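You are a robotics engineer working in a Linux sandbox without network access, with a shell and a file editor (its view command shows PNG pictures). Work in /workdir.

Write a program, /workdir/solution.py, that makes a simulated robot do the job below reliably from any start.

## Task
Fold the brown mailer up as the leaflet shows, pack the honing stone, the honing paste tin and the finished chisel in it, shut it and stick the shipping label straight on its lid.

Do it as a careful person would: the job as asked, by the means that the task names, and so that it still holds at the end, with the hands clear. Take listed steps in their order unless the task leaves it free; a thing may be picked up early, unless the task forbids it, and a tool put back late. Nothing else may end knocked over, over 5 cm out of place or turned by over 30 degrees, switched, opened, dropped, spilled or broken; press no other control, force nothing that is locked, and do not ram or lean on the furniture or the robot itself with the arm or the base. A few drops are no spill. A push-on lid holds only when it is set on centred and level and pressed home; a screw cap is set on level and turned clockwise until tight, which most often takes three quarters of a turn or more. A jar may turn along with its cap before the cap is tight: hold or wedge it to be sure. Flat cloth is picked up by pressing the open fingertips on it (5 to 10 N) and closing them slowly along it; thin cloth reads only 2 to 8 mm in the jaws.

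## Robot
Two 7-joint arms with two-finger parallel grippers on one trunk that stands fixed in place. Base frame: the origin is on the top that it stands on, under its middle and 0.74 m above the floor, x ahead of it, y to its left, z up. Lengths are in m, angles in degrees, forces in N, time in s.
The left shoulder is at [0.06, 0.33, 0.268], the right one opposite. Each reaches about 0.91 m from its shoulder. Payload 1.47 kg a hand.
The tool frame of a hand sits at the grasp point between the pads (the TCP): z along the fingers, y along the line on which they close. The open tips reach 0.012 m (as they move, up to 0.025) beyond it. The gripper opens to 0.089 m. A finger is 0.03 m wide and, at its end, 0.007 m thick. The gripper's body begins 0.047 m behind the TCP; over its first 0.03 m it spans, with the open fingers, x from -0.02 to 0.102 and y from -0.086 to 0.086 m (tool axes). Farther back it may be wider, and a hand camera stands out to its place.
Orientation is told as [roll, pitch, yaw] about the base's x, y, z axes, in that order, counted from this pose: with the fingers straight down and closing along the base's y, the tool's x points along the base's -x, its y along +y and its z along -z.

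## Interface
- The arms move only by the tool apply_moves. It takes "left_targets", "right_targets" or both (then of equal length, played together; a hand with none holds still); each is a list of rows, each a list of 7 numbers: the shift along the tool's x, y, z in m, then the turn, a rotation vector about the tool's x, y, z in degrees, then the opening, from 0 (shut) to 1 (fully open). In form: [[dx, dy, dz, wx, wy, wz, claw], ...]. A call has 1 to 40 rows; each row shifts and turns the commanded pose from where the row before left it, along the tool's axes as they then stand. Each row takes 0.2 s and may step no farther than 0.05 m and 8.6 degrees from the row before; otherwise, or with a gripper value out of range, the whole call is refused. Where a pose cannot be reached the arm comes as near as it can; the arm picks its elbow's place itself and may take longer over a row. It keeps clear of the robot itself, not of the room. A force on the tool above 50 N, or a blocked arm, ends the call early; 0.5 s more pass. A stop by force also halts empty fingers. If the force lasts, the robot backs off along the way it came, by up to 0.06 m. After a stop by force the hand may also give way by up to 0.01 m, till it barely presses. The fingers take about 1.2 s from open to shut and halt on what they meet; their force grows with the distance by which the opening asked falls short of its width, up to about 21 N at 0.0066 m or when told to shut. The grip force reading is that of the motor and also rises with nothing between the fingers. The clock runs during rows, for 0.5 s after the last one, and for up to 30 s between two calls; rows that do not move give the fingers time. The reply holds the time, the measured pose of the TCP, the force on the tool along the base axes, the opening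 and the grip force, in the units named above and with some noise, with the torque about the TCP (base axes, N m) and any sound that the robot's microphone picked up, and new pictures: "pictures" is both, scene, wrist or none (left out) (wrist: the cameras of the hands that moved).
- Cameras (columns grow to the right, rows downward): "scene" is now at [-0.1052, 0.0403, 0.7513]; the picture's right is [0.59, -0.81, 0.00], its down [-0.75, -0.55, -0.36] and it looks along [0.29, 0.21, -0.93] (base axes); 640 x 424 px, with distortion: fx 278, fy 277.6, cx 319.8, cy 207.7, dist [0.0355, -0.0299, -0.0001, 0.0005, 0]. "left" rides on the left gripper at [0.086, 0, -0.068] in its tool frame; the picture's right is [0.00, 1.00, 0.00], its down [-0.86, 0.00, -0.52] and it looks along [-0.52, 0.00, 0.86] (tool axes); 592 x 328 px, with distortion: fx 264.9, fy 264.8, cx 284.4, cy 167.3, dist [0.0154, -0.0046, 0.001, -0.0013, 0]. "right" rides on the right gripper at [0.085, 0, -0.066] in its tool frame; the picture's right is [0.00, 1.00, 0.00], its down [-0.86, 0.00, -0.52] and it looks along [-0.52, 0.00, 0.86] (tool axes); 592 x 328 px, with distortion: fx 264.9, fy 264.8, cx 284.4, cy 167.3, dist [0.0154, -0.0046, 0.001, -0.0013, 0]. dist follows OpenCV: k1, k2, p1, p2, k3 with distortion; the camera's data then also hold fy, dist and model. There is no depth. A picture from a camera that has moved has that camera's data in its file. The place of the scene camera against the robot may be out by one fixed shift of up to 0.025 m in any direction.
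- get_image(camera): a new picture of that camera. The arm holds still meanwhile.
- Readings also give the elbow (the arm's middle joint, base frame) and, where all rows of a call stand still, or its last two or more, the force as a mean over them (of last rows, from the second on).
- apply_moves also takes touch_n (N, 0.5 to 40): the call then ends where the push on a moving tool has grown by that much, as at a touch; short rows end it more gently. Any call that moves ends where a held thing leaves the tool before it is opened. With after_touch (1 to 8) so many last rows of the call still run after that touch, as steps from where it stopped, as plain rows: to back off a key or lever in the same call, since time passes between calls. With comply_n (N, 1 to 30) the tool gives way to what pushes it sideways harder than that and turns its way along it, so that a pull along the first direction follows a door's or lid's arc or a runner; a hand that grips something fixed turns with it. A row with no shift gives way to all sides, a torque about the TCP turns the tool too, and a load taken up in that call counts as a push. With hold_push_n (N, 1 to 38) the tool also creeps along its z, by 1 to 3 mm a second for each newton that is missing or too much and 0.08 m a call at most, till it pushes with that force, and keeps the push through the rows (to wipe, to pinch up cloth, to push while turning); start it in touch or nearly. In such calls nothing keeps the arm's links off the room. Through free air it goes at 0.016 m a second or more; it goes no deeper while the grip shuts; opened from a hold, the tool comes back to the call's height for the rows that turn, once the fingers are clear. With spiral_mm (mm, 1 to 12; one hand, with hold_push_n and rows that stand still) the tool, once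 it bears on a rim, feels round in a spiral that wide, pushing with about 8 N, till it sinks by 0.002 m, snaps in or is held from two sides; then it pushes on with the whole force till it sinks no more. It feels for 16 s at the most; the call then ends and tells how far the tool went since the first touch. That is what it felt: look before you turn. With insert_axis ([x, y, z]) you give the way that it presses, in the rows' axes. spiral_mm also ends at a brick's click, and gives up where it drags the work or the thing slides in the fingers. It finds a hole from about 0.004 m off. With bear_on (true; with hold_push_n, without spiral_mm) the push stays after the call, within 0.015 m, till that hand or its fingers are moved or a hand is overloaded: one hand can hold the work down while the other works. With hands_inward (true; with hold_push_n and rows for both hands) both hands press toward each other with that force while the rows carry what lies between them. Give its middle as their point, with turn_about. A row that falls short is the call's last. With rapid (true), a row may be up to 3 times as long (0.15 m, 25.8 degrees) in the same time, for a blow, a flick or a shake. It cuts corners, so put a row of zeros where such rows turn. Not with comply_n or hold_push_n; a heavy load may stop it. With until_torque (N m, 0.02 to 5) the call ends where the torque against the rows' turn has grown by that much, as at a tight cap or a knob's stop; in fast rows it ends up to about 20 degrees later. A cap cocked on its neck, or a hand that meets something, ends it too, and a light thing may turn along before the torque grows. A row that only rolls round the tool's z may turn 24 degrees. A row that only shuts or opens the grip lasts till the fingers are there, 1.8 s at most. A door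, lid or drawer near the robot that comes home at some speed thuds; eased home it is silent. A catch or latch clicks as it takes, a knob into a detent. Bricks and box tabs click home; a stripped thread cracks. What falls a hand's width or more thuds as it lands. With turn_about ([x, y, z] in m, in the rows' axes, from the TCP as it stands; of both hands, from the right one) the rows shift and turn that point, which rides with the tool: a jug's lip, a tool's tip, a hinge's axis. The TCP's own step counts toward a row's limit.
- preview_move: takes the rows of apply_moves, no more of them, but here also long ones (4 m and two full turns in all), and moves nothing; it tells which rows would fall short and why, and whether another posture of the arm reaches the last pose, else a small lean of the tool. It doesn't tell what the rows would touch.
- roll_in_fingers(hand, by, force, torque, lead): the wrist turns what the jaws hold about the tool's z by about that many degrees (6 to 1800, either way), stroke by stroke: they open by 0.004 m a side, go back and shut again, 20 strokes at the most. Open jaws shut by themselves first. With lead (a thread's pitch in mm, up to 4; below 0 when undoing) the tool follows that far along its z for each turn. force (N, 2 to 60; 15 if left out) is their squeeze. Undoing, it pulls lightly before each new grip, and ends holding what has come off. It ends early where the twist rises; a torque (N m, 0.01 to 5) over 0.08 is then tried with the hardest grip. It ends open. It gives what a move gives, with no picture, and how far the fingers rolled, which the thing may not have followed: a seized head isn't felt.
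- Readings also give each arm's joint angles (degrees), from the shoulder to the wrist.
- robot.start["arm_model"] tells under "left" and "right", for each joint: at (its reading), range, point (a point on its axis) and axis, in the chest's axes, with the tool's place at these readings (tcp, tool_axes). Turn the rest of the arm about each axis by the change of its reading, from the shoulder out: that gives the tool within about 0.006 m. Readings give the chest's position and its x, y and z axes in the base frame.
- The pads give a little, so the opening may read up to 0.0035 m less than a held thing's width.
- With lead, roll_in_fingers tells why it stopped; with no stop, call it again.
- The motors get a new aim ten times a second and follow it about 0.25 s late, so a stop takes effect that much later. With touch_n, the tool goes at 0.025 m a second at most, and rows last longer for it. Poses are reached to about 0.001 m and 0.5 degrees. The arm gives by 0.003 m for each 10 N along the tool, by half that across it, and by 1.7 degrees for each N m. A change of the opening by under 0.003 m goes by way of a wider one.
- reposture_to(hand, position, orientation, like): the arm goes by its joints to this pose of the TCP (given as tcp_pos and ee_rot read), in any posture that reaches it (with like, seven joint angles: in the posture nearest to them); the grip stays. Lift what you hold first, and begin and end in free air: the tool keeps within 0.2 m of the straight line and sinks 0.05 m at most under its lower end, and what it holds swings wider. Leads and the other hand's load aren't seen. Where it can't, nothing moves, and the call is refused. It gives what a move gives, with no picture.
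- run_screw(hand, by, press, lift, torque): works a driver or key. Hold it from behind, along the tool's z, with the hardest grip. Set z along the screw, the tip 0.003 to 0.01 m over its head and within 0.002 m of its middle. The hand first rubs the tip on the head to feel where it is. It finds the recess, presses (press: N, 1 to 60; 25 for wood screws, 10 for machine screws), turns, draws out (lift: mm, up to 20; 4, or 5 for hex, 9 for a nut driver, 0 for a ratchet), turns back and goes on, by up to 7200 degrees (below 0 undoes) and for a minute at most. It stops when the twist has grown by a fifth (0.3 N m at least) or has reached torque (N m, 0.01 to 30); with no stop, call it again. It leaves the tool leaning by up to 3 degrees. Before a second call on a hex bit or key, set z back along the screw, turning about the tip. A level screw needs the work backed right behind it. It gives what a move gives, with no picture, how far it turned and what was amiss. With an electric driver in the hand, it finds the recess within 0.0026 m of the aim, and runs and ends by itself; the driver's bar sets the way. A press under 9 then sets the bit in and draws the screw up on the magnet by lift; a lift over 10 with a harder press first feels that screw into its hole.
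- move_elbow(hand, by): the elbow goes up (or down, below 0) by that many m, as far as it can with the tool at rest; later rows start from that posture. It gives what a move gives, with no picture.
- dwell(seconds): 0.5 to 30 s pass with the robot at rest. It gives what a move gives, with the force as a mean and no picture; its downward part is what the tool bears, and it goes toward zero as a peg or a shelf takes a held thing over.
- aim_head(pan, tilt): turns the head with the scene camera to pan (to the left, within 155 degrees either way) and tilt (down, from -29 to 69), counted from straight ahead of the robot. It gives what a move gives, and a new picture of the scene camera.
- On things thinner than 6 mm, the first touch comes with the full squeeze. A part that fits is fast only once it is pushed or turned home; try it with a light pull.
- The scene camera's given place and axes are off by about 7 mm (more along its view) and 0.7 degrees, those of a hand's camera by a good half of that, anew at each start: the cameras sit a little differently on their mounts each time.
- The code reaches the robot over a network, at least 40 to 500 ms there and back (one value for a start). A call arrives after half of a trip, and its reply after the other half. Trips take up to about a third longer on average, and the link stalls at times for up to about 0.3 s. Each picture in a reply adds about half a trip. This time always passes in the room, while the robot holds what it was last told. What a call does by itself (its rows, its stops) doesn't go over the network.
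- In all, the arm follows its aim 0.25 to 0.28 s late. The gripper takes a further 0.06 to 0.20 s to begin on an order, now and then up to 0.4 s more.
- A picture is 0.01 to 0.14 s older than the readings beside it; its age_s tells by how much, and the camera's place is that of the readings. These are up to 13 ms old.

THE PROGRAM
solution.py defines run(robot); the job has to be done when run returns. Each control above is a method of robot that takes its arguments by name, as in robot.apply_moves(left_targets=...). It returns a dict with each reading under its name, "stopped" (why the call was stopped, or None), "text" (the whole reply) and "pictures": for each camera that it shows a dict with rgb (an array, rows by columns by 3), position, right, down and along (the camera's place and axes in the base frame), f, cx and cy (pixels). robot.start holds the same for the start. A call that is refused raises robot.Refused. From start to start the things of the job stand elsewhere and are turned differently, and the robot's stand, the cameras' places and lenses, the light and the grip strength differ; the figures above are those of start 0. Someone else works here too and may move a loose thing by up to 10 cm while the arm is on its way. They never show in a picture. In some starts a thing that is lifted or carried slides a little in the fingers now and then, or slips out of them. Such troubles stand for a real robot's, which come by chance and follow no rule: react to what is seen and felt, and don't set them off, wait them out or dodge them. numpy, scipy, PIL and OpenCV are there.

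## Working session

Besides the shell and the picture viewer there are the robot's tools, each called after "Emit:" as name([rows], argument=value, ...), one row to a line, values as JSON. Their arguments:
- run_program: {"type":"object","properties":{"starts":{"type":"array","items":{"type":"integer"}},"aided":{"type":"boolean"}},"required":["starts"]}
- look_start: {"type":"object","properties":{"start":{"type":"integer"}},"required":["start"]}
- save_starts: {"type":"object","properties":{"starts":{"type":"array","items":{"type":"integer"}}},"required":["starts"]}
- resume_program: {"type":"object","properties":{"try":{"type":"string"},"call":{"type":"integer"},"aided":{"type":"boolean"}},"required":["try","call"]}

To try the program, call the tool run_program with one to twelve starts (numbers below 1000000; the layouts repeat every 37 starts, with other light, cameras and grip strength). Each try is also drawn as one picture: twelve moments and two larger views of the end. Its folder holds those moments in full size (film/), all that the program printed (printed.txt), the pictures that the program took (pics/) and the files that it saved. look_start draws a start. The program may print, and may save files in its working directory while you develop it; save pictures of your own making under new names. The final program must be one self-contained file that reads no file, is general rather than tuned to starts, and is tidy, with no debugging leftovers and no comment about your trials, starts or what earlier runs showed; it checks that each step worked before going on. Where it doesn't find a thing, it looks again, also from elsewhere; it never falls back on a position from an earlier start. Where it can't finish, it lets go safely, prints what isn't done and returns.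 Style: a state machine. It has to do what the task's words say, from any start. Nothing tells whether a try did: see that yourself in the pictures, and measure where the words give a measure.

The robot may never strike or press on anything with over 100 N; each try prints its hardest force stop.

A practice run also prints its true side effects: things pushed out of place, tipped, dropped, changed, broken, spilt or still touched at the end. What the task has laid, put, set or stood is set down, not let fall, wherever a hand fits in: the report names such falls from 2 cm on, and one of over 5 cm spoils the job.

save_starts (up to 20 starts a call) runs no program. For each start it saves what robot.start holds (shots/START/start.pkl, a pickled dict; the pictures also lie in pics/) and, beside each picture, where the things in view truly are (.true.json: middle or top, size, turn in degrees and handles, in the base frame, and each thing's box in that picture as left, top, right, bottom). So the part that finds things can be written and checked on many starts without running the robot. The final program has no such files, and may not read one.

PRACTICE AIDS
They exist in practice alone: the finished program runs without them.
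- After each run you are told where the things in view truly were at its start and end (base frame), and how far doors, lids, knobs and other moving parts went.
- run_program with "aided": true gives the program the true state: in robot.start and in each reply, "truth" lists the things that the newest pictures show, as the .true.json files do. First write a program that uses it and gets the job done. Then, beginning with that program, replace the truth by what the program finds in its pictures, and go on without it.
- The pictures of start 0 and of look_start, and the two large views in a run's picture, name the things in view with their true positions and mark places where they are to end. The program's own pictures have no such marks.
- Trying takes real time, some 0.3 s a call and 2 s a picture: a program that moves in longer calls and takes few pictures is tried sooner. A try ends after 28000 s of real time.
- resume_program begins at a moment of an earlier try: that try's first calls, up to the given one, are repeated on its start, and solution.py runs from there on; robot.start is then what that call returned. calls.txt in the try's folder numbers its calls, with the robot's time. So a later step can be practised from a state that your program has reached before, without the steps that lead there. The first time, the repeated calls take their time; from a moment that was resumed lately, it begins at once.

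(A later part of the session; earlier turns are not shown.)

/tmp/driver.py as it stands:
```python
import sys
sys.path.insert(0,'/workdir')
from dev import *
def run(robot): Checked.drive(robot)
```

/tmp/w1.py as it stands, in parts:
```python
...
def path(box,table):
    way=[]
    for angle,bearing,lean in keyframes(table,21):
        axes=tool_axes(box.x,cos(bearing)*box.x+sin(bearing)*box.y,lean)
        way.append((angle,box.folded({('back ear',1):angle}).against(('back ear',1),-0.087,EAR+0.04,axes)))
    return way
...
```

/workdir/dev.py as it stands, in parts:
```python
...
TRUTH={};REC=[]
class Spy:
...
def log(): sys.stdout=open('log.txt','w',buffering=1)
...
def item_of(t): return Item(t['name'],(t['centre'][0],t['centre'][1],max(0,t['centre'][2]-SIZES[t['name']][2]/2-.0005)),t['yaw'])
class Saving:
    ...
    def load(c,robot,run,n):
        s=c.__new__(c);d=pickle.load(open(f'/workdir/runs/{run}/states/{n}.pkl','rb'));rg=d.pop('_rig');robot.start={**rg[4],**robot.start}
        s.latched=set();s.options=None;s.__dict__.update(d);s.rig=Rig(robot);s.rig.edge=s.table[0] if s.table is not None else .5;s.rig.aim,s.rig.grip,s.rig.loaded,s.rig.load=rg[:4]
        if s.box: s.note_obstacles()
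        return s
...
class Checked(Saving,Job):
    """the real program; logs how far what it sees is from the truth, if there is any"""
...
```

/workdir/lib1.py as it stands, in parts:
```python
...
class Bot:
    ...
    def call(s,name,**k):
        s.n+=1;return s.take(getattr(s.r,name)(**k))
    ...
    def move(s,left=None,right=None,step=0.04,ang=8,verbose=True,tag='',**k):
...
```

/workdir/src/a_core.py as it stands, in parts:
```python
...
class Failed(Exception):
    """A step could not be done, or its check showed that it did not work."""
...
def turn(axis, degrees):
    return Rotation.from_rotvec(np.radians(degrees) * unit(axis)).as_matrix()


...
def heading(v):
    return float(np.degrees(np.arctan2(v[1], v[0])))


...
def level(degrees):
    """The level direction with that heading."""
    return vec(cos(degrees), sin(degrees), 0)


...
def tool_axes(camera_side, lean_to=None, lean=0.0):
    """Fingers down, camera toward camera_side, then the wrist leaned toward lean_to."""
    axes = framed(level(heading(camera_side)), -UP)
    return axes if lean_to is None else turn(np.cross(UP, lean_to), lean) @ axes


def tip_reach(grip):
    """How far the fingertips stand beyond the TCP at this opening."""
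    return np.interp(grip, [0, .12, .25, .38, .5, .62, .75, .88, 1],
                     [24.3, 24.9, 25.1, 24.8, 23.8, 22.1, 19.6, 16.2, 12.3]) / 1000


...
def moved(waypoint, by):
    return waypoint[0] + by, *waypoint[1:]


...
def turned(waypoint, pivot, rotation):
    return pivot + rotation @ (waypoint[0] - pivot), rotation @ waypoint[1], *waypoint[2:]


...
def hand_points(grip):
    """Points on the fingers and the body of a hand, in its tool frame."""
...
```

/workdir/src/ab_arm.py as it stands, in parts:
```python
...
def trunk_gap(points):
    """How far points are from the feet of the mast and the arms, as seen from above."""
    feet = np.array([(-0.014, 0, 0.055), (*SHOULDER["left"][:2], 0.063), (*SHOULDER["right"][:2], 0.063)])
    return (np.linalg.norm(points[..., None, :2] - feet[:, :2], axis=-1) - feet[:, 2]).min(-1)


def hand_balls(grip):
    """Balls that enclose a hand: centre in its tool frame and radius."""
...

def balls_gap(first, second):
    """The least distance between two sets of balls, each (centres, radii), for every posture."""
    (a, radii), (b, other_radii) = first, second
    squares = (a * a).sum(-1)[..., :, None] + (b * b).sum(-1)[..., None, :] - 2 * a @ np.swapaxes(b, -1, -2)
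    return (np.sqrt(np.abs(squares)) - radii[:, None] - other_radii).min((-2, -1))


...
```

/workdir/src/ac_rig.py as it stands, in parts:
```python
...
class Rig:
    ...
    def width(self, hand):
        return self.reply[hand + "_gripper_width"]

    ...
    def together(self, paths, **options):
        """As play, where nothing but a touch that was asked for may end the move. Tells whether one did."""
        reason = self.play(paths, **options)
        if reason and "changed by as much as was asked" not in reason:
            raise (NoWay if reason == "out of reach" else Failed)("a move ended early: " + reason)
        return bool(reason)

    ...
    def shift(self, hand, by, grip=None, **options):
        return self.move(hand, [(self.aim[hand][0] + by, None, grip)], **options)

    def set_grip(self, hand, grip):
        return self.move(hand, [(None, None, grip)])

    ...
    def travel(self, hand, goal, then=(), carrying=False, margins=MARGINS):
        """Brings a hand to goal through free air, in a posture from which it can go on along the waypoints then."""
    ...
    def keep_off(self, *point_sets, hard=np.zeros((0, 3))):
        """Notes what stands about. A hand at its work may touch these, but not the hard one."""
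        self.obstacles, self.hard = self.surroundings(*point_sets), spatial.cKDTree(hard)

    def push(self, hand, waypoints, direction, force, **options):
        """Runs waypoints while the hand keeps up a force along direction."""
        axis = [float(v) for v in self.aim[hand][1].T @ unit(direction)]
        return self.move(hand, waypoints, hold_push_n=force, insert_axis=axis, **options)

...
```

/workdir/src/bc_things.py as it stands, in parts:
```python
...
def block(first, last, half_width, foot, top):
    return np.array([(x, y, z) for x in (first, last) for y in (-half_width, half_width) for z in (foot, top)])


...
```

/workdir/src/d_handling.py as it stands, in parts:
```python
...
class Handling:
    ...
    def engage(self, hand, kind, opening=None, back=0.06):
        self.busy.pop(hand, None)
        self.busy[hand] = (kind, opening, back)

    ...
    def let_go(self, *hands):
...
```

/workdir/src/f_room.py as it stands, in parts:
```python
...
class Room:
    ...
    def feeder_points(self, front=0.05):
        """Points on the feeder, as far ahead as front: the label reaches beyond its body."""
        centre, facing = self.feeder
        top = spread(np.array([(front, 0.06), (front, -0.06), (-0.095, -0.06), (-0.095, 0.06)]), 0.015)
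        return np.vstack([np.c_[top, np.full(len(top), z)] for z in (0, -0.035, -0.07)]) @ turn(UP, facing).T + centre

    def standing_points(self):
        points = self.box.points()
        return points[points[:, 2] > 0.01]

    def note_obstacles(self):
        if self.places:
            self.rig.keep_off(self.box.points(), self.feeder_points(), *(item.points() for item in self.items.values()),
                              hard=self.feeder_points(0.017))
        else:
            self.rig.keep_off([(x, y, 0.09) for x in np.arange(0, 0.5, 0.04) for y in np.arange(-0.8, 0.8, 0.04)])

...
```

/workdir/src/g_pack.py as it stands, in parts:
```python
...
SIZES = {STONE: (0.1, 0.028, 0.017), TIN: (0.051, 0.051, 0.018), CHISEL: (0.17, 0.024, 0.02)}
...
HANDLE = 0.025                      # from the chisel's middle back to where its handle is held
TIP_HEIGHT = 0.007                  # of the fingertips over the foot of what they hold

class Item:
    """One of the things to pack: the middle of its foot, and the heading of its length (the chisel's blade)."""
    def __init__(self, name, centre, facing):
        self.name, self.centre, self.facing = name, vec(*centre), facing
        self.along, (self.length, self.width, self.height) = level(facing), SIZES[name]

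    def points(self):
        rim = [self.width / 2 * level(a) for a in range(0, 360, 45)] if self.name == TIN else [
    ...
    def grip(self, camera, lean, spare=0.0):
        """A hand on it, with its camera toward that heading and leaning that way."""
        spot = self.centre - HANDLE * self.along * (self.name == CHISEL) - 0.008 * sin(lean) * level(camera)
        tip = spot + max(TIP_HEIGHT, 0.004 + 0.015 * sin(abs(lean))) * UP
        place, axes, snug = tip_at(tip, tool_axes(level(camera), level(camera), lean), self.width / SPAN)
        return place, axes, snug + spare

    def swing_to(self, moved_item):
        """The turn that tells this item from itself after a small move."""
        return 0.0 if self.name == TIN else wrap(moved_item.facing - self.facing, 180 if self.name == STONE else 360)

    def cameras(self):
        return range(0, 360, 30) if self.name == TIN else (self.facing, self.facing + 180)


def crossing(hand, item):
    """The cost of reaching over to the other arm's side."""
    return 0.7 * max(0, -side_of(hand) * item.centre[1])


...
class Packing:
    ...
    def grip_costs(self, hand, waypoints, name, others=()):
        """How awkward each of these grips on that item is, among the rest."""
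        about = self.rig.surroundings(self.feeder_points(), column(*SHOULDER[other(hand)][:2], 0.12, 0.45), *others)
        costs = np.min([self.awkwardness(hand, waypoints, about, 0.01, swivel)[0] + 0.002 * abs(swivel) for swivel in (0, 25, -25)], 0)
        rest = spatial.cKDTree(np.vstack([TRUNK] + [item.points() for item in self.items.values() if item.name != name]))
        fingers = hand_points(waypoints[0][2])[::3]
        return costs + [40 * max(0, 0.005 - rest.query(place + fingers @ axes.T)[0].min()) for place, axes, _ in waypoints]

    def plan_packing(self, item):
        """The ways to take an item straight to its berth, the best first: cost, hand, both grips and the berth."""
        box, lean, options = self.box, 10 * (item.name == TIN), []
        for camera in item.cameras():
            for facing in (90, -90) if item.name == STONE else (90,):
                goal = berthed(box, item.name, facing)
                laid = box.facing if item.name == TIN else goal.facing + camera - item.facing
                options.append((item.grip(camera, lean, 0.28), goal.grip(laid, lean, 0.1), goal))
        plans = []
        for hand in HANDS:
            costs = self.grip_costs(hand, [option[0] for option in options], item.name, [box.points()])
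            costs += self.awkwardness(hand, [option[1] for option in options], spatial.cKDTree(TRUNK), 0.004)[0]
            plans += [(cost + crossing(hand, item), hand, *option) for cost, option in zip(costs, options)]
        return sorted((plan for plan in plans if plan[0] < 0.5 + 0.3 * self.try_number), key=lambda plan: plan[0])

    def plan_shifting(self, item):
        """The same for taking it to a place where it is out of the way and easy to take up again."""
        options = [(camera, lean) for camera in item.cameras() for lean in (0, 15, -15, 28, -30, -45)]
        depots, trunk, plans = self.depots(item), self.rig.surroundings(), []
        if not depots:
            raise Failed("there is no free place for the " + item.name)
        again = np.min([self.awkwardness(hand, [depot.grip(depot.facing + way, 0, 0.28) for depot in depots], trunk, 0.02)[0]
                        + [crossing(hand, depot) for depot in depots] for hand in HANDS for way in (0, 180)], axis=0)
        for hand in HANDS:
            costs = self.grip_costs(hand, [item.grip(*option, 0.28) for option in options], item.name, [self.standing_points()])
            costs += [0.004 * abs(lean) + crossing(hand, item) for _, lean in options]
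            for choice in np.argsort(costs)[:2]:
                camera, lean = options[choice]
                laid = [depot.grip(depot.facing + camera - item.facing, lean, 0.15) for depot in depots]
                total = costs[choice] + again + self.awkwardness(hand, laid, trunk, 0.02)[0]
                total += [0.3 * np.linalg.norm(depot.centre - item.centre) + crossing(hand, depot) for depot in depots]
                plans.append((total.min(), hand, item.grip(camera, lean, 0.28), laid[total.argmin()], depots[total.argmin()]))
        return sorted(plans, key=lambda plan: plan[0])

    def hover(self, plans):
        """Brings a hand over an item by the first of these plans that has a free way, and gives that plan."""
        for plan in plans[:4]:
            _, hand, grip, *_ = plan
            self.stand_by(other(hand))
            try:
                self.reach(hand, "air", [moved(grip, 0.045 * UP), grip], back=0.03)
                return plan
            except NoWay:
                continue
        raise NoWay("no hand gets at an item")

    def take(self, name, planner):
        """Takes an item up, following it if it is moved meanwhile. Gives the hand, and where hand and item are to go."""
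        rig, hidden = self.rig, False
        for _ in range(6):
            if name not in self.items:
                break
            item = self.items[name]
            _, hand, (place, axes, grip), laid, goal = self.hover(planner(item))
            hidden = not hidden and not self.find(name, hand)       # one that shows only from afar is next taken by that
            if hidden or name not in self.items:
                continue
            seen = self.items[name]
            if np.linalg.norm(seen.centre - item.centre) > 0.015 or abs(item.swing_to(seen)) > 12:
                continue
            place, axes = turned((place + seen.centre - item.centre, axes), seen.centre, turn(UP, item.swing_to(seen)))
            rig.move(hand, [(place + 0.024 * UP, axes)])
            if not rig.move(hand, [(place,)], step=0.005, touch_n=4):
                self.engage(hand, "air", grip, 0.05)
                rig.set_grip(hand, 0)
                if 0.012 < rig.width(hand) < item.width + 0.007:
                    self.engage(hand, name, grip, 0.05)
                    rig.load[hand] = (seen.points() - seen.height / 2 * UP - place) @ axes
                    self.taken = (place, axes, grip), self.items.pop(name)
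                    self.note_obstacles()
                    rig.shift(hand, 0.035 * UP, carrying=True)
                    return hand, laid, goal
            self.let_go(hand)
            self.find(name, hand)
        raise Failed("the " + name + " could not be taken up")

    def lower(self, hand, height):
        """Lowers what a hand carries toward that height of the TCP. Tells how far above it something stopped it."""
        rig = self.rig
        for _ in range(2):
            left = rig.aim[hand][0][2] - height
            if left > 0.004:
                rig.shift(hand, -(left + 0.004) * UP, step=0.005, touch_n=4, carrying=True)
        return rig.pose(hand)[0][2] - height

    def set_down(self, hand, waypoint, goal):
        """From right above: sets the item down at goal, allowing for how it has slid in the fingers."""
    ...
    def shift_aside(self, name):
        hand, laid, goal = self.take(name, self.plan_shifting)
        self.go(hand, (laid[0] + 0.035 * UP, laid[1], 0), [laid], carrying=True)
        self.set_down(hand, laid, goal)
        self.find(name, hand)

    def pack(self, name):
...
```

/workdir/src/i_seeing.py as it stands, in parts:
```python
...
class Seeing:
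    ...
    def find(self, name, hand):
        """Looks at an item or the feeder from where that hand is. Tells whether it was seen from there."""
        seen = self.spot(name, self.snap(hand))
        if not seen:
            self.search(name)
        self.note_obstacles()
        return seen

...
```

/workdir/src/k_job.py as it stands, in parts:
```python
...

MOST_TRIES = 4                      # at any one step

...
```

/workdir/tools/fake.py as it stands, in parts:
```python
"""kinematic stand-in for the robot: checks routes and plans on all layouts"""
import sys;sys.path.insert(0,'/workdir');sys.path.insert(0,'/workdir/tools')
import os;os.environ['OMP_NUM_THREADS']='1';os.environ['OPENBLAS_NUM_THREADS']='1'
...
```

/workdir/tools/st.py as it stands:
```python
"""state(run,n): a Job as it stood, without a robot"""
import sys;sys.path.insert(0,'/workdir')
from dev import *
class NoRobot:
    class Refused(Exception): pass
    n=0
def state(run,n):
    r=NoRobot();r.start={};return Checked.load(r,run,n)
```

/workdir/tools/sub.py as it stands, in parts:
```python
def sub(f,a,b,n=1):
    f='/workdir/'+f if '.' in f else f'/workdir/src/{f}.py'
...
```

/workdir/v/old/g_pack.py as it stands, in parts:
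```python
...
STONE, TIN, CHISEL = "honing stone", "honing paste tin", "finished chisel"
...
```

```bash
cd /workdir; cat src/i_seeing.py; cat src/bc_things.py
```

```text
# ---------------------------------------------------------------- looking

SURVEY_VIEWS = (-25, 0.36, 40), (100, 0.36, 25), (40, 0.3, 25)      # bearing, distance and slant, for the left hand
ENOUGH = {STONE: 0.35, TIN: 0.35, CHISEL: 0.3, "feeder": 0.65, "label": 0.6}        # of a thing must be seen to count


class Seeing:
    """Keeps what is known of the table up to date."""

    def snap(self, *names):
        """New pictures of these cameras."""
        hulls = {hand: np.c_[centres[0], radii] for hand in HANDS for centres, radii in [self.rig.balls(hand)]}
        return [Picture(self.cameras[name], self.rig.call("get_image", camera=name)["pictures"][name],
                        np.vstack([FEET_BALLS] + [hulls[hand][HAND_BALLS * (hand == name):] for hand in HANDS])) for name in names]

    def snap_from(self, hand, waypoint):
        """As a list, the hand's picture from there; none if it cannot get there."""
        try:
            self.go(hand, waypoint)
        except NoWay:
            return []
        return self.snap(hand)

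    def tour(self, near):
        """Pictures from one place after another, all over the table; first of the part near that y."""
        for y in sorted(np.linspace(self.table[1] + 0.15, self.table[2] - 0.15, 5), key=lambda y: abs(y - near)):
            hand = near_hand(y)
            self.stand_by(other(hand))
            self.let_go(hand)
            for x, bearing, slant in ((0.24, 0, 30), (0.15, 70, 30)):
                yield self.snap_from(hand, view(vec(x, y, 0), bearing * side_of(hand), 0.4, slant)) + self.snap("scene")

    def survey(self):
        """Finds the flat blank, fits the cameras to it, finds everything else and plans the work."""
        self.cameras = {"scene": Camera((0.015, 0.015, 0.017), 0.7)} | {hand: Camera((0.003, 0.003, 0.005), 0.4) for hand in HANDS}
        self.rig.call("aim_head", pan=0, tilt=69)
        for hand in sorted(HANDS, key=lambda hand: -side_of(hand) * self.rig.pose(hand)[0][1]):
            self.go(hand, parked(hand))
        pictures = self.snap("scene", *HANDS)
        if self.try_number > 1:
            pictures += [picture for more in self.tour(0) for picture in more[:-1]]
        box = rough_blank(pictures)
        for hand in HANDS:
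            for bearing, distance, slant in SURVEY_VIEWS:
                pictures += self.snap_from(hand, view(box.at(-0.04, 0), bearing * side_of(hand), distance, slant))
            self.go(hand, parked(hand))
        box, support = calibrated_blank(box, pictures)
        if support < 0.15:
            raise Failed("the mailer was not found")
        self.box, self.table = box, table_bounds(pictures, box)
        self.rig.edge = self.table[0]
        self.settle({name: 0 for name in box.folds if name not in ("front", "back", "lid")})
        for name in (*ITEMS, "feeder"):
            self.search(name, pictures)
        self.plan_places()

    def observe(self, expected):
        """Sees how the mailer stands, after work that should have brought the expected folds, and if things were moved."""
        self.unsettle(*expected)
        before, pictures = self.box.folded(self.settled), self.snap("scene", *HANDS)
        may_tip = before.folded(expected).folds["back"] > 6 and not any(self.is_rolled(side) for side in SIDES)
        box, support = track_mailer(before, expected, self.settled, pictures, may_tip)
        self.box = box if support > 0.06 else before.folded(expected)
        if self.box is not box:
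            raise Failed("the mailer is not seen as it should be")
        if box.folds["lid"] < 30:
            for name in [*self.items, *self.packed]:
                self.spot(name, pictures, doubtful=True)
        self.note_obstacles()

    def look(self, expected=None):
        """Observes in the course of a step, which ends here if the mailer has tipped over or got away."""
        before = self.box
        self.observe(expected or {})
        box, pressing = self.box, any(self.holds(hand, kind) for hand in HANDS for kind in ("base", "flat side", "side top"))
        if box.tipped:
            raise Failed("the mailer has tipped over backward")
        if pressing and np.linalg.norm(box.at(0, 0.1) - before.at(0, 0.1)) + 0.002 * abs(box.facing - before.facing) > 0.025:
            raise Failed("the mailer has moved under the holding hand")
        return box

    def settle(self, folds):
        """Notes folds that are known, and that stay as they are till they are worked on."""
        self.settled |= folds
        self.box = self.box.folded(folds)

    def unsettle(self, *names):
        self.settled = {name: fold for name, fold in self.settled.items() if name not in names}

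    def search_mailer(self):
        """Looks for a mailer that is not where it was, all over the table."""
        pictures = self.snap("scene", *HANDS)
        for more in self.tour(self.box.centre[1]):
            pictures = pictures[:3] + more
            pose = best_pose(*template(self.box, pictures[0].eye - self.box.centre),
                             [(picture, picture.evidence("card")) for picture in pictures], (0.28, 0, 0), (0.2, 0.5, 60), 0.04)[0]
            box, support = track_mailer(self.box.moved(pose[:2], pose[2]), {}, self.settled, pictures, self.box.folds["back"] > 10)
            if support > 0.12:
                self.box = box
                return
        raise Failed("the mailer was not found")

    def on_table(self, place):
        return -0.08 < place[0] < self.table[0] + 0.01 and self.table[1] - 0.02 < place[1] < self.table[2] + 0.02

    def spot(self, name, pictures, doubtful=False):
        """Notes where an item or the feeder is, if the pictures show it; from doubtful ones, only if it has moved."""
        if name == "feeder":
            pose, share = locate(name, pictures, LABEL_HEIGHT, lambda place: self.on_table(place) and trunk_gap(place) > 0.03)
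            if share > ENOUGH[name]:
                self.label = self.feeder = vec(*pose[:2], LABEL_HEIGHT), pose[2]
            return share > ENOUGH[name]
        known = self.items.get(name)
        pose, share = locate(name, pictures, CARD / 2, self.on_table, known and (*known.centre[:2], known.facing))
        if share < ENOUGH[name] + 0.15 * doubtful:
            return False
        centre = vec(*pose[:2], 0)
        item = Item(name, centre + CARD * UP * (np.linalg.norm(self.box.points() - centre, axis=1).min() < 0.016), pose[2])
        if all(self.is_rolled(side) for side in SIDES) and (np.abs(self.box.local(centre)[:2]) < (0.055, 0.095)).all():
            if not doubtful:
                self.packed[name] = self.box.local(centre)
                self.items.pop(name, None)
        elif not (doubtful and known and np.linalg.norm(item.centre - known.centre) < 0.015):
            self.items[name] = item
            self.packed.pop(name, None)
        return True

    def search(self, name, pictures=None):
        """Looks for an item or the feeder in these pictures or in new ones, then from all over the table."""
        near = self.items[name].centre[1] if name in self.items else 0.3 if name == "feeder" else self.box.centre[1] - 0.1
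        if not (pictures and self.spot(name, pictures) or self.spot(name, self.snap("scene", *HANDS))
                or any(self.spot(name, more) for more in self.tour(near))):
            raise Failed("the " + ("label" if name == "feeder" else name) + " was not found")
        self.note_obstacles()

    def find(self, name, hand):
        """Looks at an item or the feeder from where that hand is. Tells whether it was seen from there."""
        seen = self.spot(name, self.snap(hand))
        if not seen:
            self.search(name)
        self.note_obstacles()
        return seen

    def slip(self, name, hand, place, rotation, pictures):
        """How far a thing that should be at that place and rotation in a hand's frame has slid between the pads: a
        shift and a turn about the TCP, in that frame; and whether it is seen there at all."""
        position, axes = self.rig.pose(hand)

        def parts(values):
            swing = turn(EY, values[2]) @ turn(EX, values[3] * (name == "label"))
            return likeness(name, pictures, position + axes @ (swing @ place + vec(values[0], 0, values[1])), axes @ swing @ rotation)

        doubts = vec(0.02, 0.008 if name == "label" else 0.003, 15, 15)
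        most = parts(np.zeros(4))[..., 1].sum()
        values = climb(lambda values: parts(values)[..., 0].sum() / most - 0.05 * ((values / doubts) ** 2).sum(), np.zeros(4), doubts / 4)
        found = parts(values).sum(1)
        return vec(values[0], 0, values[1]), values[2], (found[:, 0] / found[:, 1]).max() > 0.25

    def spot_laid_label(self):
        """Notes where the label lies on the lid, if it is seen there."""
        pose, share = locate("label", self.snap("scene", *HANDS), LID_TOP, lambda place: np.linalg.norm((place[:2] - self.box.centre[:2])) < 0.13)
        if share > ENOUGH["label"]:
            self.label = vec(*pose[:2], LID_TOP), self.box.facing + wrap(pose[2] - self.box.facing, 90)
        return share > ENOUGH["label"]


# ---------------------------------------------------------------- finding the other things

STONE, TIN, CHISEL = ITEMS = "honing stone", "honing paste tin", "finished chisel"
LABEL, LABEL_HEIGHT = 0.1, 0.075


def block(first, last, half_width, foot, top):
    return np.array([(x, y, z) for x in (first, last) for y in (-half_width, half_width) for z in (foot, top)])


SOLIDS = {          # the parts of each thing: colour and corners; the first part is the one to look for
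    STONE: [("orange", block(-0.05, 0.05, 0.014, 0, 0.017))],
    TIN: [("green", np.array([0.025 * level(a) + z * UP for a in range(0, 360, 20) for z in (0, 0.017)]))],
    CHISEL: [("brown", block(-0.084, 0.004, 0.011, 0.001, 0.019)), ("yellow", block(0.066, 0.083, 0.004, 0.006, 0.014)),
             ("yellow", block(0.009, 0.016, 0.005, 0.01, 0.016))],
    "label": [("white", block(-0.05, 0.05, 0.05, 0, 0))],
    "feeder": [("white", block(-0.05, 0.05, 0.05, 0, 0)), ("slate", block(-0.087, -0.054, 0.056, 0, 0)),
               ("feeder", block(-0.089, 0.017, 0.058, -LABEL_HEIGHT, 0))]}


def likeness(name, pictures, place, rotation):
    """For each picture and part of a thing at that place: the evidence for it, and the most that this could be."""
    return np.array([[picture.covered(colour, corners @ rotation.T + place) for colour, corners in SOLIDS[name]] for picture in pictures])


def climb(score, start, steps):
    """The values near start at which score is highest."""
    steps = vec(*steps)
    found = optimize.minimize(lambda x: -score(start + steps * x), np.zeros(len(steps)), method="Nelder-Mead", options={
        "initial_simplex": np.vstack([np.zeros(len(steps)), np.eye(len(steps))]), "xatol": 0.03, "fatol": 1e9})
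    return start + steps * found.x


def patches(name, pictures, height):
    """Where there are patches of that thing's colour that are not too small or large for it; the best fitting first."""
    (colour, corners), found = SOLIDS[name][0], []
    for picture in pictures:
        mask = cv2.morphologyEx((picture.evidence(colour) > 0).astype(np.uint8), cv2.MORPH_OPEN, np.ones((3, 3), np.uint8))
        _, _, stats, middles = cv2.connectedComponentsWithStats(mask)
        for size, place in zip(stats[1:, 4], picture.on_level(middles[1:], height + corners[:, 2].mean())):
            share = size / picture.covered(colour, corners - corners.mean(0) + place)[1]
            if 0.2 < share < 2.5:
                found.append((abs(np.log(share)), place))
    return [place for _, place in sorted(found, key=lambda patch: patch[0])]


def locate(name, pictures, height, allowed, known=None):
    """The pose (x, y, facing) at that height at which a thing shows best, of those that are allowed, with the share
    of it that is seen in the clearest picture. A pose that is known already is tried too."""
    def parts(pose):
        return likeness(name, pictures, vec(*pose[:2], height), turn(UP, pose[2]))

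    def score(pose):
        return parts(pose)[..., 0].sum()

    def shares(pose):
        found = parts(pose)
        return found[..., 0] / found[..., 1] @ unit((3, 1.5 if name == CHISEL else 3, 1)[:found.shape[1]]) ** 2

    def around(place, facing):
        return vec(*(place - turn(UP, facing) @ middle)[:2], facing)

    middle, places = SOLIDS[name][0][1].mean(0), []
    for place in filter(allowed, patches(name, pictures, height)):
        places += [place] * all(np.linalg.norm(place - taken) > 0.015 for taken in places)
    starts = [max((around(place, facing) for facing in range(0, 360, 360 if name == TIN else 15)), key=score) for place in places[:8]]
    starts = sorted(starts, key=lambda pose: shares(pose).sum())[-2:] + ([vec(*known)] if known and places else [])
    poses = [climb(score, start, (0.005, 0.005, 6)) for start in starts]
    if name == CHISEL:
        poses += [around(vec(*pose[:2], 0) + turn(UP, pose[2]) @ middle, pose[2] + 180) for pose in poses]
    poses = [climb(score, pose, (-0.002, -0.002, -2)) for pose in poses if allowed(pose)]
    best = max(poses, key=lambda pose: shares(pose).sum() + (0.03 * cos(pose[2] - known[2]) if known else 0), default=None)
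    return best, 0.0 if best is None else shares(best).max()


def table_bounds(pictures, box):
    """The table's front edge and its right and left ends, from its green top."""
    xs, ys = np.arange(0.1, 0.62, 0.004), np.arange(-1.1, 1.1, 0.004)
    grid = np.stack(np.meshgrid(xs, ys, [0.0]), -1)[:, :, 0]
    green = np.max([lookup(picture.colour("table").astype(np.float32), picture.project(grid)) for picture in pictures], 0) > 0.5
    green = ndimage.binary_opening(green, np.ones((3, 3)))
    ahead = np.percentile((xs * green)[np.abs(ys - 0.05) < 0.35].max(1), 70)
    card = box.points()[:, 1]
    top = (green[:, xs < ahead - 0.02].mean(1) > 0.1) | ((ys > card.min()) & (ys < card.max())) | (np.abs(ys) < 0.3)
    return vec(ahead + 0.012, ys[~top & (ys < 0)].max(initial=-1.1), ys[~top & (ys > 0)].min(initial=1.1))
```

```bash
cd /workdir; cat > solution.py <<'EOF'
import sys
sys.path.insert(0,'/workdir')
from dev import *
def run(robot):
    log();rig=Rig(Spy(robot));h='right'
    rig.keep_off([(x, y, 0.02) for x in np.arange(0, 0.5, 0.04) for y in np.arange(-0.8, 0.8, 0.04)])
    def tr(name):
        rig.call('get_image',camera=h);rig.call('get_image',camera='scene');return item_of(TRUTH[name])
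    rig.call('aim_head',pan=-20,tilt=69)
    for name,by,lt,lean,force in ((TIN,vec(0,-.06,0),0,25,5),(TIN,vec(.0,-.06,0),90,25,10),(CHISEL,.06*level(-77),0,25,5),(CHISEL,.03*level(13),90,25,5),(CHISEL,.05*level(-77),0,25,10),(STONE,.04*level(16),0,25,5),(STONE,.04*level(-74),0,25,10),(STONE,.04*level(106),60,35,10)):
        it=tr(name);A=tool_axes(EX,level(lt),lean);spot=it.centre-.035*it.along*(name==CHISEL)+it.height*UP
        low=min((A@vec(x,y,tip_reach(0)) for x in(-.015,.015) for y in(-.005,.005)),key=lambda p:p[2])
        w=(spot-low,A,0)
        try:
            rig.travel(h,moved(w,.018*UP),[w]);rig.shift(h,-.03*UP,touch_n=4,step=.005);p=rig.aim[h][0]
            rig.push(h,STILL*2+[(p+by,)],-UP,force,step=.008);rig.shift(h,.05*UP)
        except Failed as e: print('RES fail',e)
        n=tr(name);print('RES',name,force,by,n.centre-it.centre,n.facing-it.facing,TRUTH[name]['tilt'])
EOF
```

```text
(no output)
```

Emit:
run_program(starts=[0], aided=true)

```text
start 0: the program ran to its end; ended at 99 s after 73 calls; force stops 0; side effects: none; picture: runs/078_start0/film.png
truly, at the start (base frame, m): brown mailer middle [0.282, 0.136, 0.002], turned 109.0 degrees; honing stone middle [0.139, -0.143, 0.009], turned 106.0 degrees; brown mailer inside top [0.278, 0.135, 0.003], turned 109.0 degrees; honing paste tin middle [0.318, -0.183, 0.009], turned 69.0 degrees; finished chisel middle [0.225, -0.176, 0.01], turned -77.0 degrees; shipping label middle [0.156, 0.494, 0.075], turned 85.0 degrees; brown mailer left front ear middle [0.411, 0.041, 0.002], turned to -0.0 degrees (shut 90.0, open 0.0); brown mailer left inner wall middle [0.35, -0.061, 0.002], turned to 0.0 degrees (shut 90.0, open 0.0); brown mailer left wall top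 middle [0.338, -0.029, 0.002], turned to 0.0 degrees (shut 90.0, open 0.0); brown mailer left outer wall middle [0.327, 0.004, 0.002], turned to 0.0 degrees (shut 90.0, open 0.0); brown mailer right front ear middle [0.325, 0.291, 0.002], turned to -0.0 degrees (shut 90.0, open 0.0); brown mailer front wall middle [0.369, 0.167, 0.002], turned to 0.0 degrees (shut 90.0, open 0.0); brown mailer right outer wall middle [0.236, 0.269, 0.002], turned to 0.0 degrees (shut 90.0, open 0.0); brown mailer left back ear middle [0.238, -0.019, 0.002], turned to 0.0 degrees (shut 90.0, open 0.0); brown mailer right wall top middle [0.225, 0.302, 0.002], turned to 0.0 degrees (shut 90.0, open 0.0); brown mailer right inner wall middle [0.214, 0.334, 0.002], turned to 0.0 degrees (shut 90.0, open 0.0)
truly, at the end (base frame, m): brown mailer middle [0.282, 0.136, 0.002], turned 109.0 degrees; honing stone middle [0.175, -0.132, 0.009], turned 114.0 degrees; brown mailer inside top [0.278, 0.135, 0.003], turned 109.0 degrees; honing paste tin middle [0.321, -0.3, 0.009], turned 69.0 degrees; finished chisel middle [0.279, -0.276, 0.01], turned -75.0 degrees; shipping label middle [0.156, 0.494, 0.075], turned 85.0 degrees; brown mailer left lid wing middle [0.145, -0.038, 0.002], turned to 0.0 degrees (shut 90.0, open 0.0); brown mailer left back ear middle [0.238, -0.019, 0.002], turned to 0.0 degrees (shut 90.0, open 0.0); brown mailer left inner wall middle [0.35, -0.061, 0.002], turned to 0.0 degrees (shut 90.0, open 0.0); brown mailer left wall top middle [0.338, -0.029, 0.002], turned to 0.0 degrees (shut 90.0, open 0.0); brown mailer left outer wall middle [0.327, 0.004, 0.002], turned to 0.0 degrees (shut 90.0, open 0.0); brown mailer lid middle [0.107, 0.077, 0.002], turned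 to -0.0 degrees (shut 90.0, open 0.0); brown mailer tuck flap middle [0.024, 0.048, 0.002], turned to -0.0 degrees (shut 90.0, open 0.0); brown mailer back wall middle [0.194, 0.106, 0.002], turned to -0.0 degrees (shut 90.0, open 0.0); brown mailer left front ear middle [0.411, 0.041, 0.002], turned to -0.0 degrees (shut 90.0, open 0.0); brown mailer right lid wing middle [0.067, 0.19, 0.002], turned to 0.0 degrees (shut 90.0, open 0.0)
truly, parts that move: brown mailer left front ear turns from 90 (shut) to 0 (open) degrees: -0 at the start, -0 to -0 on the way, -0 at the end; brown mailer left inner wall turns from 90 (shut) to 0 (open) degrees: 0 at the start, 0 to 0 on the way, 0 at the end; brown mailer left wall top turns from 90 (shut) to 0 (open) degrees: 0 at the start, 0 to 0 on the way, 0 at the end; brown mailer left outer wall turns from 90 (shut) to 0 (open) degrees: 0 at the start, 0 to 0 on the way, 0 at the end; brown mailer right front ear turns from 90 (shut) to 0 (open) degrees: -0 at the start, -0 to -0 on the way, -0 at the end; brown mailer front wall turns from 90 (shut) to 0 (open) degrees: 0 at the start, 0 to 0 on the way, 0 at the end; brown mailer right outer wall turns from 90 (shut) to 0 (open) degrees: 0 at the start, 0 to 0 on the way, 0 at the end; brown mailer left back ear turns from 90 (shut) to 0 (open) degrees: 0 at the start, 0 to 0 on the way, 0 at the end
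```

```bash
cd /workdir; cp /tmp/driver.py solution.py; grep -E "RES|push:" runs/078_start0/log.txt | cut -c1-130
```

```text
#7 16s push:281  r[ 316.2 -247.    46.2] F=[0.5, 2.1, 4.7] w=0.0 {}[([0.282, 0.136, 0.002], 109.0, 0)] 
RES honing paste tin 5 [ 0.   -0.06  0.  ] [ 0.001 -0.059  0.   ] -1.0 0
#16 28s push:281  r[ 336.5 -293.5   41.8] F=[1.1, 3.7, 9.9] w=0.0 {}[([0.282, 0.136, 0.002], 109.0, 0)] 
RES honing paste tin 10 [ 0.   -0.06  0.  ] [ 0.001 -0.058  0.   ] 0.0 0
#25 40s push:281  r[ 228.1 -203.9   48.4] F=[-1.8, 2.4, 6.2] w=0.0 {}[([0.282, 0.136, 0.002], 109.0, 0)] 
RES finished chisel 5 [ 0.0135 -0.0585  0.    ] [ 0.014 -0.058  0.   ] 0.0 0
#34 51s push:281  r[ 274.1 -187.9   43.8] F=[-3.4, -0.6, 7.6] w=0.0 {}[([0.282, 0.136, 0.002], 109.0, 0)] 
RES finished chisel 5 [0.0292 0.0067 0.    ] [0.027 0.006 0.   ] 2.0 0
#43 63s push:281  r[ 267.4 -247.2   48.3] F=[-1.1, 3.3, 7.9] w=0.0 {}[([0.282, 0.136, 0.002], 109.0, 0)] 
RES finished chisel 10 [ 0.0112 -0.0487  0.    ] [ 0.013 -0.048  0.   ] 0.0 0
#52 74s push:281  r[ 174.5 -137.6   45.4] F=[-2.1, -0.4, 7.4] w=0.0 {}[([0.282, 0.136, 0.002], 109.0, 0)] 
RES honing stone 5 [0.0385 0.011  0.    ] [0.033 0.01  0.   ] 7.0 0
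#61 85s push:281  r[ 181.7 -173.3   45.3] F=[-0.9, 4.3, 9.5] w=0.0 {}[([0.282, 0.136, 0.002], 109.0, 0)] 
RES honing stone 10 [ 0.011  -0.0385  0.    ] [ 0.012 -0.037  0.   ] 0.0 0
#70 96s push:281  r[ 167.6 -122.7   43.3] F=[4.1, -3.6, 10.2] w=0.0 {}[([0.282, 0.136, 0.002], 109.0, 0)] 
RES honing stone 10 [-0.011   0.0385  0.    ] [-0.009  0.038  0.   ] 1.0 0
```

```bash
cd /workdir; cat tools/sub.py; python - <<'EOF'
import sys;sys.path.insert(0,'/workdir/tools')
from sub import sub
sub('g_pack','''    def swing_to(self, moved_item):''','''    def touch(self, camera, toward, lean):
        """Shut fingers that bear on its top with their lowest corner, leaning toward that heading."""
        axes = tool_axes(level(camera), level(toward), lean)
        corners = block(-0.015, 0.015, 0.005, tip_reach(0), tip_reach(0)) @ axes.T
        lowest = corners[corners[:, 2] < corners[:, 2].min() + 0.001].mean(0)
        return self.held_at + self.height * UP - lowest, axes, 0.0

    def slid(self, by):
        return Item(self.name, self.centre + by, self.facing)

    def swing_to(self, moved_item):''')
sub('g_pack','''        self.along, (self.length, self.width, self.height) = level(facing), SIZES[name]
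''','''        self.along, (self.length, self.width, self.height) = level(facing), SIZES[name]
        self.held_at = self.centre - HANDLE * self.along * (name == CHISEL)
''')
sub('g_pack','''        spot = self.centre - HANDLE * self.along * (self.name == CHISEL) - 0.008 * sin(lean) * level(camera)
        tip = spot + max(''','''        tip = self.held_at - 0.008 * sin(lean) * level(camera) + max(''')
sub('g_pack','''        fingers = hand_points(waypoints[0][2])[::3]
        return costs + [''','''        fingers = hand_points(waypoints[0][2])[::3]
        return costs + 10 * barred(waypoints) + [''')
sub('ab_arm','''def balls_gap(first, second):''','''def barred(waypoints):
    """Which waypoints would bring a hand nearer to the foot of an arm than the robot lets it come."""
    balls = hand_balls(waypoints[0][2])
    centres = np.array([place + balls[:, :3] @ axes.T for place, axes, _ in waypoints])
    return (np.hypot(centres[..., 0] - 0.068, np.abs(centres[..., 1]) - 0.33) - balls[:, 3]).min(1) < 0.075


def balls_gap(first, second):''')
sub('g_pack','''        return sorted((plan for plan in plans if plan[0] < 0.5 + 0.3 * self.try_number), key=lambda plan: plan[0])
''','''        return sorted((plan for plan in plans if plan[0] < self.patience()), key=lambda plan: plan[0])
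''')
sub('g_pack','''    def plan_packing(self, item):''','''    def patience(self):
        """The most that a grip may cost; it grows from try to try."""
        return 0.5 + 0.3 * self.try_number

    def plan_packing(self, item):''')
sub('g_pack','''        options = [(camera, lean) for camera in item.cameras() for lean in (0, 15, -15, 28, -30, -45)]
''','''        options = [(camera, lean) for camera in item.cameras() for lean in LEANS]
''')
sub('g_pack','''TIP_HEIGHT = 0.007 ''','''LEANS = 0, 15, -15, 28, -30, -45    # of a hand that only shifts an item
TIP_HEIGHT = 0.007 ''')
sub('g_pack','''            costs += [0.004 * abs(lean) + crossing(hand, item) for _, lean in options]
            for choice in np.argsort(costs)[:2]:
''','''            print('GRIP', item.name, hand, costs.min().round(2))  #DEBUG
            fit = np.flatnonzero(costs < self.patience())
            costs += [0.004 * abs(lean) + crossing(hand, item) for _, lean in options]
            for choice in fit[np.argsort(costs[fit])][:2]:
''')
sub('g_pack','''    def hover(self, plans):''','''    def free_slides(self, item):
        """The shifts by which an item can slide over the table without coming up against anything."""
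        rest = spatial.cKDTree(np.vstack([TRUNK, self.feeder_points(), self.box.points()]
                                         + [thing.points() for thing in self.items.values() if thing.name != item.name]))
        slides = np.array([length * level(way) for way in range(0, 360, 20) for length in (0.04, 0.07, 0.1)])
        points = item.points() + (slides[:, None] * np.linspace(0, 1, 7)[:, None])[:, :, None]
        gaps = rest.query(points)[0].min(-1)
        bounds = vec(0, self.table[1], -1), vec(self.table[0], self.table[2], 1)
        beyond = np.maximum(bounds[0] - points, points - bounds[1]).max((-2, -1))
        return slides[(gaps.min(1) > min(gaps[0, 0] - 0.002, 0.015)) & (beyond[:, -1] < max(beyond[0, 0], -0.01))]

    def plan_drawing(self, item):
        """The ways to slide an item to where it can be gripped, the best first: cost, hand, its touch and the shift."""
        slides, standing, plans = self.free_slides(item), [self.standing_points()], []
        if not len(slides):
            return []
        grips = [item.slid(by).grip(camera, lean, 0.4) for by in slides for camera in item.cameras() for lean in LEANS]
        after = np.min([self.grip_costs(hand, grips, item.name, standing) + crossing(hand, item) for hand in HANDS], 0)
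        by = slides[(after.reshape(len(slides), -1).min(1) + np.linalg.norm(slides, axis=1)).argmin()]
        options = [(camera, toward, lean) for camera in range(0, 360, 45) for toward in range(0, 360, 30) for lean in (15, 30, 42)]
        for hand in HANDS:
            costs = np.max([self.grip_costs(hand, [item.slid(part * by).touch(*option) for option in options], item.name, standing)
                            for part in (0, 0.5, 1)], 0) + [0.004 * lean + crossing(hand, item) for *_, lean in options]
            plans += [(costs[choice], hand, item.touch(*options[choice]), by) for choice in np.argsort(costs)[:2]]
        return sorted((plan for plan in plans if plan[0] < 1 + self.patience()), key=lambda plan: plan[0])

    def hover(self, plans):''')
a=open('src/g_pack.py').read()
i=a.index('    def take(self, name, planner):');j=a.index('    def lower(self')
a=a[:i]+'''    def aim_at(self, name, planner):
        """Brings a hand right over an item, following it if it is moved meanwhile. Gives the plan, fitted to what is seen."""
        hidden = False
        for _ in range(6):
            if name not in self.items:
                break
            item = self.items[name]
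            _, hand, waypoint, *rest = self.hover(planner(item))
            hidden = not hidden and not self.find(name, hand)       # one that shows only from afar is next taken by that
            if hidden or name not in self.items:
                continue
            seen = self.items[name]
            if np.linalg.norm(seen.centre - item.centre) < 0.015 and abs(item.swing_to(seen)) < 12:
                waypoint = turned(moved(waypoint, seen.centre - item.centre), seen.centre, turn(UP, item.swing_to(seen)))
                self.rig.move(hand, [moved(waypoint, 0.024 * UP)])
                return hand, waypoint, *rest
        raise Failed("the " + name + " could not be reached")

    def take(self, name, planner):
        """Takes an item up. Gives the hand, and where hand and item are to go."""
        rig = self.rig
        for _ in range(3):
            hand, (place, axes, grip), laid, goal = self.aim_at(name, planner)
            item = self.items[name]
            if not rig.move(hand, [(place,)], step=0.005, touch_n=4):
                self.engage(hand, "air", grip, 0.05)
                rig.set_grip(hand, 0)
                if 0.012 < rig.width(hand) < item.width + 0.007:
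                    self.engage(hand, name, grip, 0.05)
                    rig.load[hand] = (item.points() - item.height / 2 * UP - place) @ axes
                    self.taken = (place, axes, grip), self.items.pop(name)
                    self.note_obstacles()
                    rig.shift(hand, 0.035 * UP, carrying=True)
                    return hand, laid, goal
            self.let_go(hand)
            self.find(name, hand)
        raise Failed("the " + name + " could not be taken up")

    def draw_out(self, name):
        """Slides an item out of a place where the jaws have no room, with a fingertip that presses on it."""
        hand, _, by = self.aim_at(name, self.plan_drawing)
        if not self.rig.shift(hand, -0.034 * UP, step=0.005, touch_n=4):
            raise Failed("the " + name + " was not felt under the fingertip")
        self.rig.push(hand, STILL * 2 + [(self.rig.aim[hand][0] + by,)], -UP, 9, step=0.008)
        self.items[name] = self.items[name].slid(by)
        self.rig.shift(hand, 0.045 * UP)
        self.find(name, hand)

'''+a[j:]
open('src/g_pack.py','w').write(a)
sub('g_pack','''        hand, laid, goal = self.take(name, self.plan_shifting)
        self.go(''','''        try:
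            hand, laid, goal = self.take(name, self.plan_shifting)
        except NoWay:
            return self.draw_out(name)
        self.go(''')
sub('g_pack','''        self.set_down(hand, laid, goal)
        self.find(name, hand)
''','''        self.set_down(hand, laid, goal)
        return self.find(name, hand)
''')
sub('k_job','MOST_TRIES = 4 ','MOST_TRIES = 6 ')
sub('ac_rig','''(NoWay if reason == "out of reach" else Failed)''','''(NoWay if reason == "out of reach" or "robot's body" in reason else Failed)''')
EOF
cat > /tmp/ev.py <<'EOF'
import sys;sys.path.insert(0,'/workdir/tools')
from st import *
import pickle
R=pickle.load(open('/workdir/runs/075_start122/rec.pkl','rb'))
r=NoRobot();r.start={'arm_model':R[0][2]['arm_model']};j=Checked.load(r,'075_start122',479);j.try_number=1
rng=np.random.default_rng(0);n=0
cases=[Item(CHISEL,(.059,-.226,0),180),Item(STONE,(.058,-.222,0),8)]
while len(cases)<70:
    name=ITEMS[rng.integers(3)];it=Item(name,(rng.uniform(0,.25),rng.uniform(-.5,-.08),0),rng.uniform(0,360))
    if .004<trunk_gap(it.points()).min()<.06: cases.append(it)
import io,contextlib
for it in cases:
    j.items={it.name:it}
    with contextlib.redirect_stdout(io.StringIO()):
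        if j.plan_shifting(it): continue
        t=time.time();P=j.plan_drawing(it);t=time.time()-t
        after=P and (len(j.plan_packing(it.slid(P[0][3]))),len(j.plan_shifting(it.slid(P[0][3]))))
    print(it.name[7:12],it.centre[:2].round(3),round(it.facing),round(trunk_gap(it.points()).min()*1e3),[(round(float(p[0]),2),p[1][0]) for p in P],P and P[0][3][:2].round(2),after,round(t,1))
EOF
python /tmp/ev.py
```

```text
def sub(f,a,b,n=1):
    f='/workdir/'+f if '.' in f else f'/workdir/src/{f}.py'
    s=open(f).read(); assert a in s,(f,a); open(f,'w').write(s.replace(a,b) if n==0 else s.replace(a,b,n))
d chi [ 0.059 -0.226] 180 29 [(0.17, 'r'), (0.17, 'r'), (0.68, 'l'), (0.73, 'l')] [0.05 0.09] (2, 4) 0.9
stone [ 0.058 -0.222] 8 30 [(0.17, 'r'), (0.17, 'r'), (1.13, 'l'), (1.14, 'l')] [0.05 0.09] (4, 4) 0.8
paste [ 0.101 -0.417] 33 9 [(0.19, 'r'), (0.19, 'r')] [0.09 0.03] (0, 4) 0.8
stone [ 0.141 -0.391] 87 7 [(0.17, 'r'), (0.17, 'r')] [0.09 0.03] (2, 4) 0.8
d chi [ 0.147 -0.267] 291 29 [(0.17, 'r'), (0.17, 'r'), (0.39, 'l'), (0.39, 'l')] [0.01 0.07] (2, 4) 0.9
d chi [ 0.168 -0.366] 256 39 [(0.17, 'r'), (0.17, 'r'), (1.01, 'l'), (1.01, 'l')] [0.09 0.03] (2, 4) 0.8
paste [ 0.088 -0.428] 141 15 [(0.17, 'r'), (0.17, 'r')] [0.09 0.03] (0, 4) 0.8
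stone [ 0.006 -0.431] 318 35 [(0.17, 'r'), (0.17, 'r')] [-0.04  0.01] (0, 0) 0.7
stone [ 0.139 -0.407] 201 23 [(0.17, 'r'), (0.17, 'r'), (1.5, 'l')] [0.09 0.03] (0, 4) 0.7
d chi [ 0.003 -0.201] 258 14 [(0.17, 'r'), (0.17, 'r'), (0.47, 'l'), (0.51, 'l')] [0.02 0.03] (0, 1) 0.8
d chi [ 0.146 -0.3  ] 92 13 [] [] [] 0.8
paste [ 0.144 -0.275] 242 13 [(0.17, 'r'), (0.17, 'r'), (1.14, 'l'), (1.14, 'l')] [0.05 0.04] (5, 4) 2.0
stone [ 0.048 -0.451] 182 43 [(0.17, 'r'), (0.17, 'r')] [-0.04  0.01] (0, 1) 0.7
paste [ 0.097 -0.238] 213 13 [(0.17, 'r'), (0.17, 'r'), (1.06, 'l'), (1.27, 'l')] [0.05 0.04] (4, 4) 1.9
paste [ 0.153 -0.339] 204 5 [(0.24, 'r'), (0.24, 'r'), (1.37, 'l'), (1.46, 'l')] [0.07 0.  ] (3, 4) 1.2
paste [ 0.121 -0.423] 350 24 [(0.17, 'r'), (0.17, 'r')] [0.09 0.03] (0, 4) 0.9
stone [ 0.154 -0.364] 258 21 [(0.17, 'r'), (0.17, 'r'), (1.65, 'l'), (1.65, 'l')] [0.07 0.02] (0, 3) 0.7
stone [ 0.068 -0.217] 205 23 [(0.17, 'r'), (0.17, 'r'), (0.75, 'l'), (0.75, 'l')] [0.04 0.06] (4, 4) 0.8
stone [ 0.107 -0.238] 136 22 [(0.17, 'r'), (0.17, 'r'), (0.97, 'l'), (1.0, 'l')] [0.08 0.06] (4, 4) 0.9
stone [ 0.14  -0.249] 309 36 [(0.17, 'r'), (0.17, 'r'), (0.48, 'l'), (0.5, 'l')] [0.05 0.09] (4, 4) 1.0
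```

```bash
cd /workdir; grep -h TABLE runs/075_start*/log.txt | cut -c1-40 | tr '\n' ' '; python - <<'EOF'
import sys;sys.path.insert(0,'/workdir/tools')
from sub import sub
sub('g_pack','''    def touch(self, camera, toward, lean):
        """Shut fingers that bear on its top with their lowest corner, leaning toward that heading."""''','''    def touch(self, ahead, camera, toward, lean):
        """Shut fingers that bear on its top, that far ahead of where it is held, leaning toward that heading."""''')
sub('g_pack','''self.held_at + self.height * UP - lowest''','''self.held_at + ahead * self.along + self.height * UP - lowest''')
sub('g_pack','''        options = [(camera, toward, lean) for camera in range(0, 360, 45) for toward in range(0, 360, 30) for lean in (15, 30, 42)]
''','''        options = [(ahead, camera, toward, lean) for ahead in ((0,) if item.name == TIN else (0, 0.018, -0.038))
                   for camera in range(0, 360, 45) for toward in range(0, 360, 30) for lean in (15, 30, 42)]
''')
sub('g_pack','''for part in (0, 0.5, 1)], 0) + [0.004 * lean + crossing(hand, item) for *_, lean in options]
''','''for part in (0, 0.5, 1)], 0)
            costs += [5 * abs(ahead) + 0.004 * lean + crossing(hand, item) for ahead, _, _, lean in options]
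''')
sub('g_pack','''        bounds = vec(0, self.table[1], -1), vec(self.table[0], self.table[2], 1)
        beyond = np.maximum(bounds[0] - points, points - bounds[1]).max((-2, -1))
        return slides[(gaps.min(1) > min(gaps[0, 0] - 0.002, 0.015)) & (beyond[:, -1] < max(beyond[0, 0], -0.01))]
''','''        beyond = np.concatenate([(0, self.table[1]) - points[..., :2], points[..., :2] - self.table[::2]], -1).max(2)
        return slides[(gaps.min(1) > min(gaps[0, 0] - 0.002, 0.015)) & (beyond[:, -1] <= np.maximum(beyond[0, 0], -0.01)).all(1)]
''')
EOF
python /tmp/ev.py | grep -v "0.17, 'r'), (0.17, 'r'.*[1-9], 4)"
```

```text
TABLE [ 0.312 -0.428  0.748] ( 0.2,-0.1, TABLE [ 0.364 -0.78   0.4  ] (-0.1, 0.1, TABLE [ 0.364 -0.396  0.8  ] ( 0.8, 0.2, TABLE [ 0.364 -0.68   0.5  ] ( 0.1,-0.5, TABLE [ 0.364 -0.784  0.4  ] (-0.2,-0.1, TABLE [ 0.464 -0.38   0.796] (-0.0,-1.2, TABLE [ 0.472 -0.38   0.796] ( 0.2,-0.5, TABLE [ 0.464 -0.58   0.6  ] ( 0.5,-0.3, TABLE [ 0.412 -0.728  0.448] (-0.0,-0.8, TABLE [ 0.412 -0.528  0.648] (-1.4, 0.3, TABLE [ 0.412 -0.528  0.648] (-0.5, 0.9, TABLE [ 0.412 -0.38   0.796] (-0.8, 0.5, paste [ 0.101 -0.417] 33 9 [(0.18, 'r'), (0.18, 'r')] [0.1 0. ] (0, 2) 0.9
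stone [ 0.141 -0.391] 87 7 [(0.17, 'r'), (0.17, 'r')] [0.1 0. ] (0, 4) 1.9
paste [ 0.088 -0.428] 141 15 [(0.17, 'r'), (0.17, 'r')] [0.1 0. ] (0, 2) 0.9
stone [ 0.006 -0.431] 318 35 [] [] [] 0.0
stone [ 0.139 -0.407] 201 23 [(0.17, 'r'), (0.17, 'r'), (1.01, 'l'), (1.58, 'l')] [0.1 0. ] (0, 2) 1.8
d chi [ 0.003 -0.201] 258 14 [(0.17, 'r'), (0.17, 'r'), (0.47, 'l'), (0.5, 'l')] [0.02 0.03] (0, 1) 2.0
d chi [ 0.146 -0.3  ] 92 13 [(0.41, 'r'), (0.41, 'r')] [0.05 0.09] (0, 4) 2.0
stone [ 0.048 -0.451] 182 43 [(0.17, 'r'), (0.17, 'r')] [0.1 0. ] (0, 2) 1.9
paste [ 0.153 -0.339] 204 5 [(0.24, 'r'), (0.24, 'r'), (1.37, 'l'), (1.46, 'l')] [0.07 0.  ] (3, 4) 1.2
paste [ 0.121 -0.423] 350 24 [(0.17, 'r'), (0.17, 'r')] [0.07 0.  ] (0, 2) 1.0
stone [ 0.154 -0.364] 258 21 [(0.17, 'r'), (0.17, 'r'), (1.26, 'l'), (1.26, 'l')] [0.07 0.  ] (0, 4) 1.9
```

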